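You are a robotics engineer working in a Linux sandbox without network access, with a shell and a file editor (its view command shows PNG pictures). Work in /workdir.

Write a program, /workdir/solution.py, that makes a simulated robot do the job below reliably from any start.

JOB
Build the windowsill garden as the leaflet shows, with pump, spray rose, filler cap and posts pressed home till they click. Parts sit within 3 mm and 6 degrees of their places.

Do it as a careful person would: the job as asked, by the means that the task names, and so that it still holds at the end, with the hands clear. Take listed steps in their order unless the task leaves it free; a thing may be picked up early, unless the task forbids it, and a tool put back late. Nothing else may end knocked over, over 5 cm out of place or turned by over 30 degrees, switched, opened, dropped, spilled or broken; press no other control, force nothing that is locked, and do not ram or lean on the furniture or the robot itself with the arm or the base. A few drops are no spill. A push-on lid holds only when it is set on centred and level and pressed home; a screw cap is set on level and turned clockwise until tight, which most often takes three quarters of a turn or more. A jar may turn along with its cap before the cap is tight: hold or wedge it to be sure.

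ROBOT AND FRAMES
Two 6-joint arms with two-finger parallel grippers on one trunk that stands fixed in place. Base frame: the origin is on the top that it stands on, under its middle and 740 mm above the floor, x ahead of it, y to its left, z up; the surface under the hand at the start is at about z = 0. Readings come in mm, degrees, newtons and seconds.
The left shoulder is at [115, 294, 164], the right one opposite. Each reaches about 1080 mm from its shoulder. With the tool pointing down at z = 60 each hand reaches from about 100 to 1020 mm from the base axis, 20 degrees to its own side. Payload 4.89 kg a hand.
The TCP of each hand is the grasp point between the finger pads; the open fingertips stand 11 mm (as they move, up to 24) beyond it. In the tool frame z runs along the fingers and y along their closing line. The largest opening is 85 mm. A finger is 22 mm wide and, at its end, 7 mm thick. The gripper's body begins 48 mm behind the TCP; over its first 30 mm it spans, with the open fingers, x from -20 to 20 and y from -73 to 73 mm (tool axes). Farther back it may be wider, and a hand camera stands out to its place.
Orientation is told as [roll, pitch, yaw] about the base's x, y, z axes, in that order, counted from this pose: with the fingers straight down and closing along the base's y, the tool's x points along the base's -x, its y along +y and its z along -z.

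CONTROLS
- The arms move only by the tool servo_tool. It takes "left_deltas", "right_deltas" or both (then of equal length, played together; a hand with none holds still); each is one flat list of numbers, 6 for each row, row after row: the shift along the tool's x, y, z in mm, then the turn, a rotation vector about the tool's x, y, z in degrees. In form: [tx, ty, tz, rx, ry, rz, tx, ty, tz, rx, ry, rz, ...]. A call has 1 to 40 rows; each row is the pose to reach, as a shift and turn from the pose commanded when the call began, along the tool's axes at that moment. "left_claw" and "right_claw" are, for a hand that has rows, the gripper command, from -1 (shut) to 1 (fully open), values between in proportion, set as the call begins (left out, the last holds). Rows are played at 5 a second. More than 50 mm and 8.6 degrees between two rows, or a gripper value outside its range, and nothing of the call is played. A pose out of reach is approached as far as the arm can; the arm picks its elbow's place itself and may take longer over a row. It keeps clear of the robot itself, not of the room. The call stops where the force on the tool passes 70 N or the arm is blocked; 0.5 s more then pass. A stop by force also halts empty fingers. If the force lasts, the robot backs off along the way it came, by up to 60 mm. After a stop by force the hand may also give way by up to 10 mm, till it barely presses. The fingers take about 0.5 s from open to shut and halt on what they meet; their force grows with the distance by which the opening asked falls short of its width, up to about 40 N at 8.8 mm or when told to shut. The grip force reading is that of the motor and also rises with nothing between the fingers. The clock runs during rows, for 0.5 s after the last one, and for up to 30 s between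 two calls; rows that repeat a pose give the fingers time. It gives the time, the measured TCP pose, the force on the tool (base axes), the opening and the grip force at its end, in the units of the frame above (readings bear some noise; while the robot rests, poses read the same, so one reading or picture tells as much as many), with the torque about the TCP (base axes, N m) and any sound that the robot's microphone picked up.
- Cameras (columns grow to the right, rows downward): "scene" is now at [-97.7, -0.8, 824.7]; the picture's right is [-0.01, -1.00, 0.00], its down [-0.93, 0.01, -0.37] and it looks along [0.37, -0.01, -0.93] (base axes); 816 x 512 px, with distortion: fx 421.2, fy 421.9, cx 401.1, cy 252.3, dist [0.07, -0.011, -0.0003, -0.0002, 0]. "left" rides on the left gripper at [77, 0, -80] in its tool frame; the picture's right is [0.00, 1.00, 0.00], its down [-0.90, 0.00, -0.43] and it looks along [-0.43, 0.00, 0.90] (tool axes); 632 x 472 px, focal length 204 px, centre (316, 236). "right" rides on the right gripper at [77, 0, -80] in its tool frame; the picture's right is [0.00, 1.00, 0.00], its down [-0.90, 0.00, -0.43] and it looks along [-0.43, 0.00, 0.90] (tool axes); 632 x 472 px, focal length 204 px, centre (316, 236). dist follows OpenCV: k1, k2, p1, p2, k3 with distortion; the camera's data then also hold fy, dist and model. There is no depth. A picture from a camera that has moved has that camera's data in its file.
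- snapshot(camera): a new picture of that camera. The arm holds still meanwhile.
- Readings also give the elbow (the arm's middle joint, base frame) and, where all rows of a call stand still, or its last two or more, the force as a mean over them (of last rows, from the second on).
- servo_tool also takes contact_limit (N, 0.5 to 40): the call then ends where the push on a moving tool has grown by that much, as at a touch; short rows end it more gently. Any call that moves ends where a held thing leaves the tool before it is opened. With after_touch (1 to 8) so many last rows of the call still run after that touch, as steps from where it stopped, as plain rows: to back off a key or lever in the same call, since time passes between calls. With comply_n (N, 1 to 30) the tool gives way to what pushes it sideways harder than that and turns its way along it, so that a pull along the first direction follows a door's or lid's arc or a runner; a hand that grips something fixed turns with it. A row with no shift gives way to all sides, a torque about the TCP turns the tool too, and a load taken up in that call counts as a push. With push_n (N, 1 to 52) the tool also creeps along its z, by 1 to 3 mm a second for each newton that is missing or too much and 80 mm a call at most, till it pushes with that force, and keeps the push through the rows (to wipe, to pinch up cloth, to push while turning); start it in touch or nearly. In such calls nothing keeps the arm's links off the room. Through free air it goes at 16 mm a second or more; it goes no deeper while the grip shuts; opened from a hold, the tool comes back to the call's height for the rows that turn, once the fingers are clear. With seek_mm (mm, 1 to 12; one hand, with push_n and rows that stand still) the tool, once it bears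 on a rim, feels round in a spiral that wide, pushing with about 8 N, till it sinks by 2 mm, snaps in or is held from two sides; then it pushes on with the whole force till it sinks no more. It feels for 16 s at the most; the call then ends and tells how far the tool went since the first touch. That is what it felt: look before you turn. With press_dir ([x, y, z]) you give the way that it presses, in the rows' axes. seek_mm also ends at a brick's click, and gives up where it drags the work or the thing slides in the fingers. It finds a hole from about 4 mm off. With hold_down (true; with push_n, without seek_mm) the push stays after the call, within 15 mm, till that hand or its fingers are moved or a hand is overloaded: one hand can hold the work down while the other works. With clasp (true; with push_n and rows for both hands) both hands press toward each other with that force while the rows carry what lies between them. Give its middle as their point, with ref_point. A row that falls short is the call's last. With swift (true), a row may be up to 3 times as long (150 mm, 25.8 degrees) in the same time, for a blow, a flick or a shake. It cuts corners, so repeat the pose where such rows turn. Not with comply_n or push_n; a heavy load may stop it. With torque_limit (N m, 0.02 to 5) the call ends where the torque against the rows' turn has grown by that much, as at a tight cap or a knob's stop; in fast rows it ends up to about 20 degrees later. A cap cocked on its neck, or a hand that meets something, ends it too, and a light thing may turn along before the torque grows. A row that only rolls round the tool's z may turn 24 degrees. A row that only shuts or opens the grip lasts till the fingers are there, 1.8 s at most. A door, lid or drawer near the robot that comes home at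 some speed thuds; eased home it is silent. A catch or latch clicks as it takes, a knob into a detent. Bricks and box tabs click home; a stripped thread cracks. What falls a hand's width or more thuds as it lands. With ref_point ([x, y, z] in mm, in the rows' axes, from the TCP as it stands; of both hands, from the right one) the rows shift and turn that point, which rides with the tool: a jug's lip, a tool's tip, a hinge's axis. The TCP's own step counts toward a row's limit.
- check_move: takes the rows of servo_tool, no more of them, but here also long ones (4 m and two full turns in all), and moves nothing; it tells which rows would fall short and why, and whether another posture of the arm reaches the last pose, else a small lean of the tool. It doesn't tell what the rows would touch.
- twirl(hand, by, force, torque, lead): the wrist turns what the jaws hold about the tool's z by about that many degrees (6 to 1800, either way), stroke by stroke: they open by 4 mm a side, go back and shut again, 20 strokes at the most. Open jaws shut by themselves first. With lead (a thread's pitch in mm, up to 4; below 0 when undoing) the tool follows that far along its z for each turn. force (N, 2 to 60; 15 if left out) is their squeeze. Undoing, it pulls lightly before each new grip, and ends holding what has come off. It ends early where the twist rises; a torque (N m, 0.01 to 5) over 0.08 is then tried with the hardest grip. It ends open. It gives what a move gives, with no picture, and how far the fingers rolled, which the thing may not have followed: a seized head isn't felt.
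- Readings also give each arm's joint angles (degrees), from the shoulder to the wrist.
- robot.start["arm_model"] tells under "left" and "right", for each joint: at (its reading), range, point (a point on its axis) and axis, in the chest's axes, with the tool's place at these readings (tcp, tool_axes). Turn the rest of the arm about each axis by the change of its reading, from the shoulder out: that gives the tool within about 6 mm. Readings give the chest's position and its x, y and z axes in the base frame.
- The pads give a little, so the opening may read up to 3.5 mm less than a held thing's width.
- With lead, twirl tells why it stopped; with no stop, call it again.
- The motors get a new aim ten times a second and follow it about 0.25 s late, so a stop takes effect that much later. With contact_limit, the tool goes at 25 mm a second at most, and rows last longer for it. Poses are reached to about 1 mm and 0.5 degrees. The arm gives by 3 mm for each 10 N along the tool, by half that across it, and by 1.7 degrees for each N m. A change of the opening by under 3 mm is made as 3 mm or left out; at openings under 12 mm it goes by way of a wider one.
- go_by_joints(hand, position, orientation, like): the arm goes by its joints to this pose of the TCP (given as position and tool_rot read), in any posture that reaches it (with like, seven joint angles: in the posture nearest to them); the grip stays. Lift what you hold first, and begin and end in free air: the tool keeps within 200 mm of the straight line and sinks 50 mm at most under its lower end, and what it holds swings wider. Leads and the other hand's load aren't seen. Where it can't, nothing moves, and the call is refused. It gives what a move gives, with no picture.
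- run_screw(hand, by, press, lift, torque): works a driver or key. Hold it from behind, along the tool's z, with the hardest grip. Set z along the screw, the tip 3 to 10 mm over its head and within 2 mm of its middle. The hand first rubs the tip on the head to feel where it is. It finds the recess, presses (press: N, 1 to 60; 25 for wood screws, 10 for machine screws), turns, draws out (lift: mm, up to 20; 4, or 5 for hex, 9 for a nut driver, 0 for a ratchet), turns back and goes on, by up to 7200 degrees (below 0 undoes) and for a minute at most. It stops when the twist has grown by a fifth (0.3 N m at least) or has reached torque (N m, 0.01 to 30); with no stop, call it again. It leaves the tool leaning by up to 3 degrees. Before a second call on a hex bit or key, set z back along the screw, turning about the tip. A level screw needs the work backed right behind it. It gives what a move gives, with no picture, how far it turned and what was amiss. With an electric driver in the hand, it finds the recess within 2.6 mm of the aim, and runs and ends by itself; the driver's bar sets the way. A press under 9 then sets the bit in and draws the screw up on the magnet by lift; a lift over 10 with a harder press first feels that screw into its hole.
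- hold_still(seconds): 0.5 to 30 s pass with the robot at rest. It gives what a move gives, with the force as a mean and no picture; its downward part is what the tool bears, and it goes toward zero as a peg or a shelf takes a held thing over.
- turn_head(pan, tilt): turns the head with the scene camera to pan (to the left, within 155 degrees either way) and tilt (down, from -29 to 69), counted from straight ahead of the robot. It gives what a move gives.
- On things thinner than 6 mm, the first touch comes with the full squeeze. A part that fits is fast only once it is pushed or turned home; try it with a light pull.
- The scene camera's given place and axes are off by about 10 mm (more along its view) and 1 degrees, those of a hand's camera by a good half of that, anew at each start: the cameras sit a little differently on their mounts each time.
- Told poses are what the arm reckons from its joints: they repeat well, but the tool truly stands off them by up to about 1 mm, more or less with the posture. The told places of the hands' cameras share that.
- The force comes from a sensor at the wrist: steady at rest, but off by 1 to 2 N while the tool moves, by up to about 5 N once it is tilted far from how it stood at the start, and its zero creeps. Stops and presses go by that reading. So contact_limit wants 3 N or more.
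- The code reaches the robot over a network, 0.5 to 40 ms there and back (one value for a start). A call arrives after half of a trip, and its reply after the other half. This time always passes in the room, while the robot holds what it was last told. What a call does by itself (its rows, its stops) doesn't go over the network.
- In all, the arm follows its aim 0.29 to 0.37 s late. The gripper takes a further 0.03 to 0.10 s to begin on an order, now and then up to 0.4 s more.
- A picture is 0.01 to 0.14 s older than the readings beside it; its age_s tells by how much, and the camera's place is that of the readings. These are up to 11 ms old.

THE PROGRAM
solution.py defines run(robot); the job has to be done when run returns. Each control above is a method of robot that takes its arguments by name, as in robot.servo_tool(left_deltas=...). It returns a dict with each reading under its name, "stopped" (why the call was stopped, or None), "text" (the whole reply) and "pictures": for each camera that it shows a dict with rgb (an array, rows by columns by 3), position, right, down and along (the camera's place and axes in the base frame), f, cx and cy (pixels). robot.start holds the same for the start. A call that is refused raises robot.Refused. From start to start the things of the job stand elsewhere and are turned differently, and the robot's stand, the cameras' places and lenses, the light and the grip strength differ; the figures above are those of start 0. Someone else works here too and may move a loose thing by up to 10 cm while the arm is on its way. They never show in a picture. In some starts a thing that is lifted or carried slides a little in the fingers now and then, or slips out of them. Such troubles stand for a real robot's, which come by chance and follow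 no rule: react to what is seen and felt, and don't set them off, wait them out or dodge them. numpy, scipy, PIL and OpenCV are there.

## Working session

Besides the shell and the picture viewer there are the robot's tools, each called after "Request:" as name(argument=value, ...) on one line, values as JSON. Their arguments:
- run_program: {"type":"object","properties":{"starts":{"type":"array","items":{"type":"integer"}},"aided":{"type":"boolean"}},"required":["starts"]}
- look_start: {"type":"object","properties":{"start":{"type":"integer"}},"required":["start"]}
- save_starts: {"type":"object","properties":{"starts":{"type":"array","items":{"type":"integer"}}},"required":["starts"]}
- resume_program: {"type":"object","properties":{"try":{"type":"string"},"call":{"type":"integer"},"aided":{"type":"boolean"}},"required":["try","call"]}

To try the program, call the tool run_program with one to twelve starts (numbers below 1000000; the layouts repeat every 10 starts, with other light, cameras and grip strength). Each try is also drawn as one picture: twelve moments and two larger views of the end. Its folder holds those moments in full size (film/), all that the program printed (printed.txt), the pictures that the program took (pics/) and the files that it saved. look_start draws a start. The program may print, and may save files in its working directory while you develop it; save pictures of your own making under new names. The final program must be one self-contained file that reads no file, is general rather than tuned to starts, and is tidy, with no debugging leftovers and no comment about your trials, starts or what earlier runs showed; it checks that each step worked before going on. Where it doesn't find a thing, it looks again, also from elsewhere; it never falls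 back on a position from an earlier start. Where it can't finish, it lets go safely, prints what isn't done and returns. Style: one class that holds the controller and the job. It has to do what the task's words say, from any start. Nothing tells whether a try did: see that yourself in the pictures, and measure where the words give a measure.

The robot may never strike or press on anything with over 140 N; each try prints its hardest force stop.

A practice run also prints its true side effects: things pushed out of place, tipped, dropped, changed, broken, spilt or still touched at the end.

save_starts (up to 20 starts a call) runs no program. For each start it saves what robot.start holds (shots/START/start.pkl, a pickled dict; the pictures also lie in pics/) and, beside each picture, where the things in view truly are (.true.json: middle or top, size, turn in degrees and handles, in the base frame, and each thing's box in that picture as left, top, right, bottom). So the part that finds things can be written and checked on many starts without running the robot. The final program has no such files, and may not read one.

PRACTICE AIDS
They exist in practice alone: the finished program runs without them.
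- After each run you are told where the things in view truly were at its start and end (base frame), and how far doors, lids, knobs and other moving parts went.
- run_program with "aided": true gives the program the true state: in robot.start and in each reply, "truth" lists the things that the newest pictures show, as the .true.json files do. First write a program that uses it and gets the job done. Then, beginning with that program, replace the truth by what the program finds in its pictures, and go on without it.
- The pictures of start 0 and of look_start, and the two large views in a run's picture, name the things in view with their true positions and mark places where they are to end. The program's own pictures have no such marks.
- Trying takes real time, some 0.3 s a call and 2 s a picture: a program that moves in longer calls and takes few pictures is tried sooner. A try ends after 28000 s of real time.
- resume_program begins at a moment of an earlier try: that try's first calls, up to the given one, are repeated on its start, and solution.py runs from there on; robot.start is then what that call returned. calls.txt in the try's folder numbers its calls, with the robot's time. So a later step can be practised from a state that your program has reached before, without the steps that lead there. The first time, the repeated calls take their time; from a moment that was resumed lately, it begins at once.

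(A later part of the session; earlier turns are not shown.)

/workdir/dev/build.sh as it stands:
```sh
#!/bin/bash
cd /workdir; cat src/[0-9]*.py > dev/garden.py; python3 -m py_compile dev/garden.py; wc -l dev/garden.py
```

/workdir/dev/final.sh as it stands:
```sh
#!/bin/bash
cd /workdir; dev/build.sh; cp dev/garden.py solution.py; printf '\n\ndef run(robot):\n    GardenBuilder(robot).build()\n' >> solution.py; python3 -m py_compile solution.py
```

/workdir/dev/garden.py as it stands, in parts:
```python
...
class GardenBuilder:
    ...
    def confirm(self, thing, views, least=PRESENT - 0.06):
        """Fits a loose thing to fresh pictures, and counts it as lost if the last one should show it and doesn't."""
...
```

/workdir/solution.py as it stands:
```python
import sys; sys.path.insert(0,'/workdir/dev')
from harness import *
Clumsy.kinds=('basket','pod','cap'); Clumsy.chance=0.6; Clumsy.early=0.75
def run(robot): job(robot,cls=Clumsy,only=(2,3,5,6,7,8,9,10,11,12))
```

Request:
run_program(starts=[171,173,177,179], aided=true)

```text
start 171: the program ran to its end; ended at 1587 s after 766 calls; force stops 0; side effects: none; picture: runs/038_start171/film.png
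truly, at the start (base frame, mm): planting deck middle [471.0, -466.0, 16.0], turned 96.0 degrees; slotted basket middle [772.0, 80.0, 23.0], turned -33.0 degrees; cress pod middle [1015.0, 17.0, 32.0], turned -67.0 degrees; growing dome middle [405.0, 54.0, 22.0], turned 66.0 degrees; slotted basket middle [851.0, -140.0, 23.0], turned 179.0 degrees; cress pod middle [1082.0, -123.0, 32.0], turned 118.0 degrees; growing dome middle [550.0, -2.0, 22.0], turned -162.0 degrees; slotted basket middle [754.0, -70.0, 23.0], turned -52.0 degrees; cress pod middle [865.0, -224.0, 32.0], turned -68.0 degrees; growing dome middle [289.0, -388.0, 22.0], turned -118.0 degrees; slotted basket middle [928.0, -65.0, 23.0], turned 126.0 degrees; cress pod middle [1010.0, -111.0, 32.0], turned 18.0 degrees; growing dome middle [263.0, -72.0, 22.0], turned -9.0 degrees; dipstick middle [154.0, -44.0, 35.0], turned -80.0 degrees; lamp bar middle [133.0, -241.0, 8.0], turned -5.0 degrees; small pump middle [787.0, -225.0, 16.0], turned -38.0 degrees
truly, at the end (base frame, mm): planting deck middle [516.0, -182.0, 77.0], turned 174.0 degrees; slotted basket middle [617.0, -160.0, 62.0], turned -51.0 degrees; cress pod middle [1067.0, -51.0, 16.0], turned 15.0 degrees; growing dome middle [405.0, 54.0, 22.0], turned 66.0 degrees; slotted basket middle [423.0, -139.0, 62.0], turned -103.0 degrees; cress pod middle [423.0, -138.0, 74.0], turned 82.0 degrees; growing dome middle [550.0, -2.0, 22.0], turned -162.0 degrees; slotted basket middle [610.0, -226.0, 62.0], turned -58.0 degrees; cress pod middle [618.0, -161.0, 74.0], turned -59.0 degrees; growing dome middle [289.0, -388.0, 22.0], turned -118.0 degrees; slotted basket middle [415.0, -204.0, 62.0], turned 148.0 degrees; cress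 pod middle [610.0, -225.0, 74.0], turned 18.0 degrees; growing dome middle [263.0, -72.0, 22.0], turned -9.0 degrees; dipstick middle [154.0, -44.0, 35.0], turned -80.0 degrees; lamp bar middle [133.0, -241.0, 8.0], turned -5.0 degrees; small pump middle [787.0, -225.0, 16.0], turned -38.0 degrees
survey True sim 195s real 404s cpu 107s mem 370MB calls 81 pics 24 []
The cap has slipped out of the fingers.
The basket has slipped out of the fingers.
The basket has slipped out of the fingers.
The basket has slipped out of the fingers.
The basket has slipped out of the fingers.
The pod has slipped out of the fingers.
FAILED step 12 ('pod', 'basket', (98, 33, 42.0))
sim 1587s real 2787s cpu 402s mem 370MB calls 766 pics 165

start 173: the program ran to its end; ended at 2951 s after 1147 calls; force stops 0; side effects: none; picture: runs/038_start173/film.png
truly, at the start (base frame, mm): planting deck middle [540.0, -395.0, 16.0], turned 87.0 degrees; slotted basket middle [774.0, 102.0, 23.0], turned 49.0 degrees; cress pod middle [842.0, -139.0, 32.0], turned -28.0 degrees; growing dome middle [341.0, 90.0, 22.0], turned -111.0 degrees; slotted basket middle [1011.0, -18.0, 23.0], turned 178.0 degrees; cress pod middle [911.0, -131.0, 32.0], turned 60.0 degrees; growing dome middle [416.0, 6.0, 22.0], turned -100.0 degrees; slotted basket middle [756.0, -182.0, 23.0], turned -164.0 degrees; cress pod middle [1002.0, -132.0, 32.0], turned 124.0 degrees; growing dome middle [348.0, -333.0, 22.0], turned -149.0 degrees; slotted basket middle [903.0, 162.0, 23.0], turned 108.0 degrees; cress pod middle [760.0, -28.0, 32.0], turned -153.0 degrees; growing dome middle [7.0, -117.0, 22.0], turned 18.0 degrees; dipstick middle [403.0, -254.0, 35.0], turned 91.0 degrees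; lamp bar middle [119.0, -171.0, 8.0], turned -96.0 degrees; small pump middle [524.0, 79.0, 16.0], turned 45.0 degrees
truly, at the end (base frame, mm): planting deck middle [539.0, -140.0, 77.0], turned 179.0 degrees; slotted basket middle [637.0, -175.0, 62.0], turned 158.0 degrees; cress pod middle [637.0, -174.0, 74.0], turned -29.0 degrees; growing dome middle [341.0, 90.0, 22.0], turned -111.0 degrees; slotted basket middle [1049.0, -59.0, 21.0], turned -150.0 degrees; cress pod middle [437.0, -161.0, 38.0], turned 51.0 degrees; growing dome middle [416.0, 6.0, 22.0], turned -100.0 degrees; slotted basket middle [637.0, -109.0, 62.0], turned -95.0 degrees; cress pod middle [442.0, -106.0, 74.0], turned 123.0 degrees; growing dome middle [348.0, -333.0, 22.0], turned -149.0 degrees; slotted basket middle [442.0, -105.0, 62.0], turned 78.0 degrees; cress pod middle [638.0, -109.0, 74.0], turned -152.0 degrees; growing dome middle [7.0, -117.0, 22.0], turned 18.0 degrees; dipstick middle [763.0, 16.0, 35.0], turned 151.0 degrees; lamp bar middle [119.0, -171.0, 8.0], turned -96.0 degrees; small pump middle [524.0, 79.0, 16.0], turned 45.0 degrees
survey True sim 212s real 414s cpu 90s mem 367MB calls 82 pics 24 []
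The cap has slipped out of the fingers.
FAILED step 3 ('cap', 'deck', (0, 44, 74.0))
The basket has slipped out of the fingers.
The basket has slipped out of the fingers.
The basket has slipped out of the fingers.
FAILED step 8 ('basket', 'deck', (98, 33, 39.0))
The pod has slipped out of the fingers.
FAILED step 12 ('pod', 'basket', (98, 33, 42.0))
sim 2951s real 5066s cpu 950s mem 369MB calls 1147 pics 267

start 177: the program ran to its end; ended at 3717 s after 1334 calls; force stops 0; side effects: none; picture: runs/038_start177/film.png
truly, at the start (base frame, mm): planting deck middle [539.0, -365.0, 16.0], turned -63.0 degrees; slotted basket middle [602.0, 155.0, 23.0], turned 82.0 degrees; cress pod middle [903.0, -119.0, 32.0], turned 120.0 degrees; growing dome middle [495.0, 191.0, 22.0], turned 164.0 degrees; slotted basket middle [485.0, 82.0, 23.0], turned 148.0 degrees; cress pod middle [939.0, 56.0, 32.0], turned -76.0 degrees; growing dome middle [356.0, -255.0, 22.0], turned -153.0 degrees; slotted basket middle [992.0, -80.0, 23.0], turned 64.0 degrees; cress pod middle [1005.0, 7.0, 32.0], turned -106.0 degrees; growing dome middle [373.0, 108.0, 22.0], turned -35.0 degrees; slotted basket middle [594.0, 48.0, 23.0], turned -130.0 degrees; cress pod middle [842.0, -40.0, 32.0], turned 30.0 degrees; small pump middle [705.0, 115.0, 16.0], turned 68.0 degrees; spray rose middle [884.0, 279.0, 13.0], turned -148.0 degrees; filler cap middle [819.0, 71.0, 9.0], turned -142.0 degrees; garden tank middle [554.0, -96.0, 34.0], turned -176.0 degrees
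truly, at the end (base frame, mm): 
survey True sim 208s real 420s cpu 98s mem 373MB calls 84 pics 25 []
The basket has slipped out of the fingers.
The basket has slipped out of the fingers.
FAILED step 6 ('basket', 'deck', (-98, 33, 39.0))
The basket has slipped out of the fingers.
The basket has slipped out of the fingers.
The basket has slipped out of the fingers.
FAILED step 12 ('pod', 'basket', (98, 33, 42.0))
sim 3717s real 6149s cpu 1296s mem 375MB calls 1334 pics 335

start 179: the program ran to its end; ended at 1460 s after 752 calls; force stops 0; side effects: none; picture: runs/038_start179/film.png
truly, at the start (base frame, mm): planting deck middle [414.0, -327.0, 16.0], turned -139.0 degrees; slotted basket middle [1028.0, 185.0, 23.0], turned -52.0 degrees; cress pod middle [964.0, 120.0, 32.0], turned 14.0 degrees; slotted basket middle [812.0, 281.0, 23.0], turned -178.0 degrees; cress pod middle [1055.0, -2.0, 32.0], turned -90.0 degrees; growing dome middle [296.0, 3.0, 22.0], turned 169.0 degrees; slotted basket middle [661.0, 212.0, 23.0], turned 105.0 degrees; cress pod middle [963.0, -107.0, 32.0], turned 0.0 degrees; growing dome middle [55.0, -99.0, 22.0], turned 108.0 degrees; slotted basket middle [787.0, 106.0, 23.0], turned -19.0 degrees; cress pod middle [688.0, 113.0, 32.0], turned 174.0 degrees; growing dome middle [378.0, 101.0, 22.0], turned 119.0 degrees; dipstick middle [557.0, 63.0, 35.0], turned 61.0 degrees; lamp bar middle [156.0, -92.0, 8.0], turned -82.0 degrees; small pump middle [834.0, -109.0, 16.0], turned 24.0 degrees; spray rose middle [798.0, -11.0, 13.0], turned -21.0 degrees
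truly, at the end (base frame, mm): planting deck middle [552.0, -77.0, 77.0], turned -173.0 degrees; slotted basket middle [459.0, -122.0, 62.0], turned -60.0 degrees; cress pod middle [654.0, -100.0, 74.0], turned -67.0 degrees; growing dome middle [76.0, -287.0, 22.0], turned 145.0 degrees; slotted basket middle [647.0, -33.0, 62.0], turned 159.0 degrees; cress pod middle [459.0, -123.0, 74.0], turned 130.0 degrees; growing dome middle [296.0, 3.0, 22.0], turned 169.0 degrees; slotted basket middle [451.0, -55.0, 62.0], turned 85.0 degrees; cress pod middle [451.0, -55.0, 74.0], turned 53.0 degrees; growing dome middle [55.0, -99.0, 22.0], turned 108.0 degrees; slotted basket middle [653.0, -99.0, 62.0], turned -43.0 degrees; cress pod middle [647.0, -34.0, 74.0], turned 166.0 degrees; growing dome middle [378.0, 101.0, 22.0], turned 119.0 degrees; dipstick middle [557.0, 63.0, 35.0], turned 61.0 degrees; lamp bar middle [156.0, -92.0, 8.0], turned -82.0 degrees; small pump middle [834.0, -109.0, 16.0], turned 24.0 degrees
survey True sim 222s real 439s cpu 99s mem 375MB calls 86 pics 25 []
The cap has slipped out of the fingers.
The basket has slipped out of the fingers.
The basket has slipped out of the fingers.
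The pod has slipped out of the fingers.
The pod has slipped out of the fingers.
sim 1460s real 2533s cpu 290s mem 418MB calls 752 pics 163
```

```bash
cd /workdir && dev/final.sh; cd dev; cat > b2.sh <<'E'
#!/bin/bash
# b2 START STEP
awk -v s="STEP $2 " 'index($0,s){p=1;print;next} /STEP /{p=0} p' ../runs/038_start$1/log.txt | grep -E "NOTE|STEP| take | set_down | carry_to | insert | drag | push_on | hunt | put_back |confirm.*False|out of reach" | sed -E 's/  +/ /g; s/ t[0-9]+\]/]/; s/held\[[^]]*\]//; s/\.[0-9]+//g; s/\[ /[/g' | cut -c1-110
E
chmod +x b2.sh; ./b2.sh 171 12; echo; ./b2.sh 173 3 | head -30; echo; ./b2.sh 173 8 | head -24
```

```text
2137 dev/garden.py
[712] STEP 12 pod basket (98, 33, 42)
[713] push_on right <pod [1063 -18 13]> 0 [7 39 0. ] -> inf
[715] push_on left <pod [1063 -18 13]> 0 [7 39 0. ] -> inf
[715] drag <pod [1063 -18 13]> -> None
[725] NOTE found pod [1067. -49. 15.] tilt86 true[1067, -51, 16]t87
[725] hunt (pod) True -> None
[727] push_on right <pod [1064. -19 13]> 0 [7 39 0. ] -> inf
[728] push_on left <pod [1064. -19 13]> 0 [7 39 0. ] -> inf
[728] drag <pod [1064. -19 13]> -> None
[738] NOTE found pod [1067. -49. 15.] tilt86 true[1067, -51, 16]t87
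[738] hunt (pod) True -> None
[740] push_on right <pod [1063 -19 13]> 0 [7 39 0. ] -> inf
[741] push_on left <pod [1063 -19 13]> 0 [7 39 0. ] -> inf
[741] drag <pod [1063 -19 13]> -> None
[750] NOTE found pod [1067. -49. 15.] tilt86 true[1067, -51, 16]t87
[750] hunt (pod) True -> None
[751] push_on right <pod [1063 -19 13]> 0 [7 39 0. ] -> inf
[753] push_on left <pod [1063 -19 13]> 0 [7 39 0. ] -> inf
[753] drag <pod [1063 -19 13]> -> None
[763] NOTE found pod [1067. -49. 15.] tilt86 true[1067, -51, 16]t87
[763] hunt (pod) True -> None
[764] push_on right <pod [1063 -19 13]> 0 [7 39 0. ] -> inf
[766] push_on left <pod [1063 -19 13]> 0 [7 39 0. ] -> inf
[766] drag <pod [1063 -19 13]> -> None
[766] NOTE FAILED

[122] STEP 3 cap deck (0, 44, 74)
[136] take <cap [764 -112 0. ]> [right c4 seat w31  end[539. -184. 74.]] -> True
[138] NOTE let fall at [-66. 25. 147.]
[138] carry_to <cap [764 -112 0. ]> [right c4 seat w31  end[539. -184. 74.]] -> RAISED
[153] NOTE found cap [704. -116. 9.] tilt0
[153] hunt (cap) True -> None
[168] take <pod [760. -26 0. ]> [right c6 relay w33  end[643. 57. 0.]] -> True
[169] carry_to <pod [760. -26 0. ]> [right c6 relay w33  end[643. 57. 0.]] -> True
[178] set_down <pod [643 57 0. ]> [right c6 relay w33  end[643. 57. 0.]] -> True
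[192] take <basket [756 -182 0. ]> [right c7 relay w48  end[446. 220. 0.]] -> True
[193] carry_to <basket [756 -182 0. ]> [right c7 relay w48  end[446. 220. 0.]] -> True
[202] set_down <basket [446 220 0. ]> [right c7 relay w48  end[446. 220. 0.]] -> True
[212] push_on right <cap [704. -115 0. ]> 0 [30 26 0. ] -> 1
[212] drag <cap [704. -115 0. ]> -> None
[222] NOTE found cap [703. -114. 9.] tilt0
[222] hunt (cap) True -> None
[232] push_on right <cap [703 -114 0. ]> 0 [33 22 0. ] -> 0
[232] drag <cap [703 -114 0. ]> -> None
[242] NOTE found cap [702. -111. 9.] tilt0
[242] hunt (cap) True -> None
[252] push_on right <cap [701 -111. 0. ]> 0 [33 22 0. ] -> 1
[252] drag <cap [701 -111. 0. ]> -> None
[261] NOTE found cap [704. -114. 9.] tilt0
[261] hunt (cap) True -> None
[271] push_on right <cap [704 -114 0. ]> 0 [33 22 0. ] -> 1
[271] drag <cap [704 -114 0. ]> -> None
[280] NOTE found cap [701. -116. 9.] tilt180
[280] hunt (cap) True -> None
[290] push_on right <cap [700 -116. 0. ]> 0 [33 22 0. ] -> 1
[290] drag <cap [700 -116. 0. ]> -> None

[550] STEP 8 basket deck (98, 33, 39)
[565] NOTE let fall at [-462. -137. 149.]
[565] take <basket [1009 -19 0. ]> [left c18 relay w48  end[765. 175. 0.]] -> RAISED
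[579] NOTE found basket [1053. -66. 22.] tilt75 true[1049, -59, 21]t77
[579] hunt (basket) True -> None
[594] take <dipstick [401 -253 0. ]> [left c6 relay w21  end[763. 15. 0.]] -> True
[595] carry_to <dipstick [401 -253 0. ]> [left c6 relay w21  end[763. 15. 0.]] -> True
[604] set_down <dipstick [762 14 0. ]> [left c6 relay w21  end[763. 15. 0.]] -> True
[620] take <pod [1003 -131 0. ]> [right c12 relay w33  end[765. 175. 0.]] -> True
[621] carry_to <pod [1003 -131 0. ]> [right c12 relay w33  end[765. 175. 0.]] -> True
[630] set_down <pod [765 174 0. ]> [right c12 relay w33  end[765. 175. 0.]] -> True
[631] push_on right <basket [1034 -43 14]> 0 [12 37 0. ] -> inf
[633] push_on left <basket [1034 -43 14]> 0 [12 37 0. ] -> inf
[633] drag <basket [1034 -43 14]> -> None
[642] NOTE found basket [1053. -65. 22.] tilt75 true[1049, -59, 21]t77
[642] hunt (basket) True -> None
[644] push_on right <basket [1034 -43 14]> 0 [12 37 0. ] -> inf
[645] push_on left <basket [1034 -43 14]> 0 [12 37 0. ] -> inf
[645] drag <basket [1034 -43 14]> -> None
[654] NOTE found basket [1055. -64. 22.] tilt75 true[1049, -59, 21]t77
[654] hunt (basket) True -> None
[655] push_on right <basket [1034 -43 14]> 0 [12 37 0. ] -> inf
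[657] push_on left <basket [1034 -43 14]> 0 [12 37 0. ] -> inf
[657] drag <basket [1034 -43 14]> -> None
```

```bash
cd /workdir; wc -l solution.py; diff -rq src /tmp/src_v35; grep -n "def " src/70_handle.py; ls runs | tail -8
```

```text
2141 solution.py
4:    def look(self, hand):
9:    def confirm(self, thing, views, least=PRESENT - 0.06):
21:    def check_around(self, view, target):
32:    def come_over(self, plan, tool):
42:    def take(self, thing, plan):
73:    def holds(self, plan):
76:    def note_grip(self, thing, plan, view):
86:    def pads(view):
91:    def check_grip(self, thing, plan, view):
97:        def support(pose):
110:    def register(self, view, trusted=True):
119:    def preview(self, thing, plan):
132:    def line_up(self, thing, plan, high):
144:    def find_seat(self, view, host, seat):
150:    def carry_to(self, thing, plan):
162:    def lower(self, hand, tool, rim):
180:    def press(self, hand, force, lowest):
188:    def snapped(self):
191:    def let_go(self, thing, plan):
199:    def set_down(self, thing, plan, anyway=False):
217:    def put_back(self, thing, plan):
232:    def push_on(self, hand, thing, force, drawn=np.zeros(3)):
259:    def drag(self, thing):
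270:    def lid_on_top(self, dome, plan):
278:    def verify(self, thing, plan, height):
293:    def catches(self, hand, tool):
302:    def next_probe(touches):
310:    def insert(self, thing, plan, host, seat):
346:    def recover(self, hand):
356:    def options(self, kind, seat, setbacks):
369:    def attempt(self, thing, plan, host):
389:    def install(self, kind, host_kind, place):
414:    def build(self):
037_start165
037_start166
037_start167
037_start169
038_start171
038_start173
038_start177
038_start179
```

```bash
cd /workdir; awk '/def push_on/,/def install/' src/70_handle.py | head -220
```

```text
    def push_on(self, hand, thing, force, drawn=np.zeros(3)):
        """Pushes on a part's top with shut fingers, and may draw it along; tells how high above that top they bear."""
        rims = carry(thing.pose, thing.form.edges[:, :3])
        top = shift(*rims[rims[:, 2] > rims[:, 2].max() - 1, :2].mean(0),
                    self.blocks_of(thing.kind, thing.pose)[:, 7].max())
        tools = turn('z', heading(self.aim[hand]) + np.arange(0, 360, 15)) @ DOWNWARD @ shift(z=-fingertip(0))
        tools = top @ np.r_[tools, twist(np.r_[drawn / 10, np.cross(UP, drawn) / 5]) @ tools]
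        costs = sum(self.effort(hand, poses, 0, self.obstacles(thing), self.joints(self.other(hand)))
                    for poses in (tools, shift(*drawn) @ tools)) / 2
        tool = tools[(costs + norm(tools[:, :3, 0] - self.aim[hand][:3, 0])).argmin()]
        self.set_opening(hand, 0)
        if np.isinf(costs.min()) or not self.travel(hand, shift(z=70) @ tool):
            return np.inf
        before, view = thing.pose, self.look(hand)
        if not (self.confirm(thing, [view]) if thing.seat is None else self.register(view)):
            return np.inf
        tool = thing.pose @ inverse(before) @ tool
        height = self.lower(hand, tool, 5)
        if height < 9:
            self.press(hand, force, tool[2, 3] - BEYOND)
            if drawn.any():
                tool = shift(*drawn) @ tool
                self.play(hand, [shift(*drawn * k / 4 + max(2 * k - 4, 0) * UP) @ self.aim[hand] for k in range(1, 5)])
        self.glide(hand, shift(z=max(height, 0) + 10) @ tool, 5)
        self.glide(hand, shift(z=70) @ tool)
        return height

    def drag(self, thing):
        """Draws or rolls a part that the fingers can't get round away from what stands beside it."""
        middle, blocks = carry(thing.pose, [thing.form.middle])[0], self.solids(thing)
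        ways = circle(DRAG, 0)[:, :3]
        passed = middle + np.multiply.outer([0.3, 1, 2], ways)
        gaps = distance_to_blocks(passed, blocks[blocks[:, 7] > middle[2]]).min(2)
        for hand in HANDS[::1 if middle[1] > 0 else -1]:
            if self.make_way(hand) and self.push_on(hand, thing, 0, ways[gaps.clip(1, 80).prod(0).argmax()]) < np.inf:
                break
        self.lose(thing)

    def lid_on_top(self, dome, plan):
        """Feels which way up a dome stands that has fallen, as its clear lid can't be seen."""
        height = self.push_on(plan.hand, dome, 0) if self.make_way(plan.hand, plan.beside) else np.inf
        dome.fallen = np.isinf(height) and plan.setbacks < 3
        if height < 1.5 - BEYOND:
            dome.pose = dome.pose @ dome.form.stances[2]
        return 1.5 - BEYOND < height < BEYOND

    def verify(self, thing, plan, height):
        """Whether pictures show a part down in its seat, and in the middle of it; it was let go that much higher."""
        views = [self.look(plan.hand)]
        self.register(views[0])
        for _ in range(3):
            fits = [self.fit(views, shift(z=z) @ thing.pose, thing.form, (0.7, 0.7, 0.5, 0, 0, 0), (2.5, 1.5), [thing])
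                    for z in np.arange(0, max(height, 1), 4)]
            thing.pose, support = max(fits, key=lambda one: one[1] + 0.1 * (one is fits[0]))
            if support > PRESENT:
                aside = norm((thing.pose - self.tank.pose @ thing.seat)[:2, 3]) * (thing.kind in LOOSE_FITS)
                return thing.pose is fits[0][0] and aside < 2.0 + 0.3 * plan.setbacks
            thing.pose, views = fits[0][0], [self.look_at(self.on_top(thing.pose[:3, 3]), 220) or views[0]]
        self.lose(thing)
        return False

    def catches(self, hand, tool):
        """Lowers a long part to a pose just past a rim; tells whether an end of it bears there."""
        torque = np.array(self.state[hand + '_ft_torque'])
        self.glide(hand, shift(z=(self.aim[hand] - tool)[2, 3]) @ tool, 3)
        self.glide(hand, tool, 1.5)
        self.call('hold_still', seconds=0.5)
        return self.load(hand)[2] > 4 or norm((self.state[hand + '_ft_torque'] - torque)[:2]) > 0.3

    @staticmethod
    def next_probe(touches):
        """The likeliest place of a seat: not where a part has landed on its rim, but near where it got deeper."""
        chance, highest = -norm(PROBES / DOUBT) ** 2 / 2, max([height for _, height in touches], default=0)
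        for place, height in touches:
            squared = norm(PROBES - place) ** 2
            chance += np.log(1 - 0.8 * np.exp(-2 * squared)) - squared / 4.5 * (0 < height < highest - 1.2)
        return PROBES[chance.argmax()]

    def insert(self, thing, plan, host, seat):
        """Lines a held part up with its seat and lowers it in; where it lands on a rim, it is tried a little aside."""
        hand, long, (entry, slack) = plan.hand, thing.kind in LONG_PARTS, ENTRY[thing.kind]
        self.heard, touches = '', []
        for index in range(17):
            view = self.line_up(thing, plan, index == 0)
            if view is None:
                return False
            if index < 2 and not long and host.kind != 'deck':
                plan.end = self.find_seat(view, host, seat)
                if thing.kind in LOOSE_FITS:
                    plan.end[:2, 3] = (plan.end + self.tank.pose @ seat)[:2, 3] / 2
            centred, axes = plan.end @ inverse(plan.held), self.pads(view)[:2, :2]
            tool = shift(*axes @ self.next_probe(touches)) @ centred
            if index < 2:
                self.glide(hand, shift(z=entry + (25, 7)[index]) @ tool, 5, contact_limit=5)
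                continue
            height = entry if long and self.catches(hand, shift(z=entry - 4) @ tool) else self.lower(hand, tool, entry)
            if 1 - BEYOND < height < slack:
                break
            touches.append(((self.tool(hand) - centred)[:2, 3] @ axes, height))
            self.glide(hand, shift(z=max(entry, height) + 6) @ tool, 4)
            if height > entry + 20:
                return False
        else:
            return False
        if thing.kind in CLICKING:
            self.press(hand, 28, tool[2, 3] - 2.5)
        self.let_go(thing, plan)
        thing.seat, thing.pose = seat, plan.end
        if thing.kind in CLICKING and not self.snapped():
            self.push_on(hand, thing, 52)
        if not (self.snapped() if thing.kind in CLICKING else self.verify(thing, plan, height)):
            thing.seat = None
        return thing.seat is not None

    def recover(self, hand):
        """After a part has left the fingers: counts it as lost below the hand, and lifts the hand clear."""
        thing, self.carried = self.carried, None
        print(f'The {thing.kind} has slipped out of the fingers.')
        thing.pose = shift(*self.tool(hand)[:2, 3]) @ turn('z', heading(thing.pose))
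        self.lose(thing)
        self.glide(hand, shift(z=max(170 - self.tool(hand)[2, 3], 30)) @ self.aim[hand])
        self.set_opening(hand, FULL_OPENING)
        self.views = []

    def options(self, kind, seat, setbacks):
        """Plans, each with its thing, that take a part toward its seat or else move something out of the way."""
        loose = [thing for thing in self.things if thing.kind in GRIPS and thing.seat is None]
        blocking = [thing for thing in loose
                    if distance_to_blocks(carry(thing.pose, thing.form.skin), self.blocks_of(kind, seat)).min() < 8]
        wanted = blocking or [thing for thing in loose if thing.kind == kind]
        plans = [(self.choose(thing, seat if thing.kind == kind else None, setbacks), thing) for thing in wanted]
        if wanted and not any(plan for plan, _ in plans):
            places = np.array([thing.pose[:2, 3] for thing in wanted] + [seat[:2, 3]])
            plans = [(self.choose(thing, None, setbacks), thing) for thing in loose
                     if thing.kind in SMALL_PARTS and norm(places - thing.pose[:2, 3]).min() < 110]
        return [(plan, thing) for plan, thing in plans if plan]

    def attempt(self, thing, plan, host):
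        """Carries a plan out, and leaves the hand empty; tells whether all went as planned."""
        seat = inverse(self.tank.pose) @ plan.end
        # From higher up the camera sees both ends of the bar.
        plan.hover = HOVER + 45 * (plan.seated and thing.kind == 'bar')
        if plan.seated and thing.kind == 'dome' and thing.fallen and not self.lid_on_top(thing, plan):
            return False
        if plan.seated and thing.kind in LONG_PARTS and not self.preview(thing, plan) or not self.take(thing, plan):
            return False
        arrived = self.carry_to(thing, plan)
        if arrived and (self.insert(thing, plan, host, seat) if plan.seated else self.set_down(thing, plan)):
            return True
        if self.carried:
            self.put_back(thing, plan)
            if arrived and plan.seated:
                self.seek_garden()
                for doubted in [other for other in self.things if other.fallen and other.seat is None]:
                    self.lose(doubted)
        return False

    def install(self, kind, host_kind, place):
```

```bash
cd /workdir; cat dev/b2.sh; sed -n 160,232p src/70_handle.py; sed -n 389,440p src/70_handle.py; grep -n "^DRAG\|^BEYOND" src/*.py
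```

```text
#!/bin/bash
# b2 START STEP
awk -v s="STEP $2 " 'index($0,s){p=1;print;next} /STEP /{p=0} p' ../runs/038_start$1/log.txt | grep -E "NOTE|STEP| take | set_down | carry_to | insert | drag | push_on | hunt | put_back |confirm.*False|out of reach" | sed -E 's/  +/ /g; s/ t[0-9]+\]/]/; s/held\[[^]]*\]//; s/\.[0-9]+//g; s/\[ /[/g' | cut -c1-110
        return self.travel(plan.hand, hovers[(np.minimum(gaps - TRAVEL_MARGIN - 2, 0) ** 2).sum(0).argmin()], load)

    def lower(self, hand, tool, rim):
        """Lowers the hand toward a pose, slowly at the height of a rim and at the end; tells how high it bears.

        What only brushes the rim and slips past it is lowered on.
        """
        self.glide(hand, shift(z=(self.aim[hand] - tool)[2, 3]) @ tool, 3)
        for _ in range(4):
            start = (self.aim[hand] - tool)[2, 3]
            heights = np.r_[start:rim + 4:-4.0, rim + 3:rim - 3:-1.0, rim - 3:3:-3.0, min(3, rim - 3):-BEYOND:-1.0]
            poses = [shift(z=height - start) @ self.aim[hand] for height in heights[heights <= start]]
            if not self.play(hand, poses, contact_limit=4):
                break
            if self.load(hand)[2] < BEARING:
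                self.glide(hand, shift(z=-2.2) @ self.aim[hand], 1.5)
            if self.load(hand)[2] >= BEARING:
                break
        return (self.tool(hand) - tool)[2, 3]

    def press(self, hand, force, lowest):
        """Pushes down in short steps till something snaps in, or that force or height is reached."""
        for _ in range(20):
            if self.snapped() or self.load(hand)[2] > force or self.tool(hand)[2, 3] < lowest:
                break
            if self.glide(hand, shift(z=-2) @ self.aim[hand], 1.1):
                break

    def snapped(self):
        return 'snap' in self.heard or 'click' in self.heard

    def let_go(self, thing, plan):
        hand = plan.hand
        self.glide(hand, shift(z=max((self.tool(hand) - self.aim[hand])[2, 3] - 0.5, 0)) @ self.aim[hand], 3)
        thing.pose, self.carried = self.tool(hand) @ plan.held, None
        self.set_opening(hand, plan.width + RELEASE)
        self.glide(hand, shift(z=20) @ self.aim[hand], 7)
        self.glide(hand, shift(z=HOVER - 35) @ self.aim[hand])

    def set_down(self, thing, plan, anyway=False):
        """Sets a held thing down for a new grip, unless something is seen or felt to be in the way.

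        What may then roll or topple counts as lost, so that it is looked at anew.
        """
        view = self.look(plan.hand)
        self.check_around(view, plan.end[:3, 3])
        self.check_grip(thing, plan, view)
        tool = plan.end @ inverse(plan.held)
        if anyway or distance_to_blocks(carry(plan.end, thing.form.skin), self.solids(thing)).min() > 15:
            landed = self.lower(plan.hand, tool, 8) < 12
            if landed or anyway:
                self.let_go(thing, plan)
                thing.pose = shift(*(thing.pose - plan.end)[:2, 3]) @ plan.end
                if not landed or thing.form.round and abs(thing.pose[2, 2]) < 0.9:
                    self.lose(thing)
        return self.carried is None

    def put_back(self, thing, plan):
        """Sets a held thing down where it was taken from, else at a free place, else right below the hand."""
        self.glide(plan.hand, shift(z=ENTRY[thing.kind][0] + 75) @ self.aim[plan.hand], 8)
        goal = self.spots(thing, thing.form.stances[1] if thing.kind == 'post' else plan.start)
        goal.ends, goal.costs = np.r_[[plan.start], goal.ends], np.r_[0, goal.costs]
        costs = self.putting(plan, plan.hand, goal, self.obstacles(), plan.beside)
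        for index in costs.argsort()[:3]:
            plan.end = goal.ends[index]
            if np.isfinite(costs[index]) and self.carry_to(thing, plan):
                break
        else:
            here = self.tool(plan.hand) @ plan.held
            plan.end = shift(z=-carry(here, thing.form.skin)[:, 2].min()) @ here
        self.set_down(thing, plan, True)

    def push_on(self, hand, thing, force, drawn=np.zeros(3)):
    def install(self, kind, host_kind, place):
        """One step of the leaflet; tells whether it was done."""
        setbacks = 0
        for _ in range(18):
            if self.missing(kind):
                self.seek(kind)
            seat = self.tank.pose @ shift(*place)
            host = min((thing for thing in self.all_of(host_kind) if thing.seat is not None),
                       key=lambda thing: norm(thing.pose[:3, 3] - seat[:3, 3]))
            plan, thing = min(self.options(kind, seat, setbacks), key=lambda one: one[0].cost, default=(None, None))
            if plan is None:
                setbacks += 2
                for thing in [thing for thing in self.all_of(kind) if thing.seat is None][:1]:
                    self.drag(thing)
            else:
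                try:
                    setbacks += not self.attempt(thing, plan, host)
                except InterruptedError:
                    self.recover(plan.hand)
                if thing.seat is not None:
                    return True
            if setbacks > 9:
                break
        return False

    def build(self):
        """Does the job, draws the hands back and prints what is left undone."""
        steps = list(STEPS)
        if self.survey():
            while steps and self.install(*steps[0]):
                del steps[0]
        for hand in HANDS:
            self.park(hand)
        print('Not done: ' + ', '.join(step[0] for step in steps) if steps else 'The garden is built.')
src/00_head.py:40:DRAG = 40.0  # how far the fingertips draw a part out of a corner
src/00_head.py:41:BEYOND = 5.0  # how far past its expected end the hand feels for a contact
```

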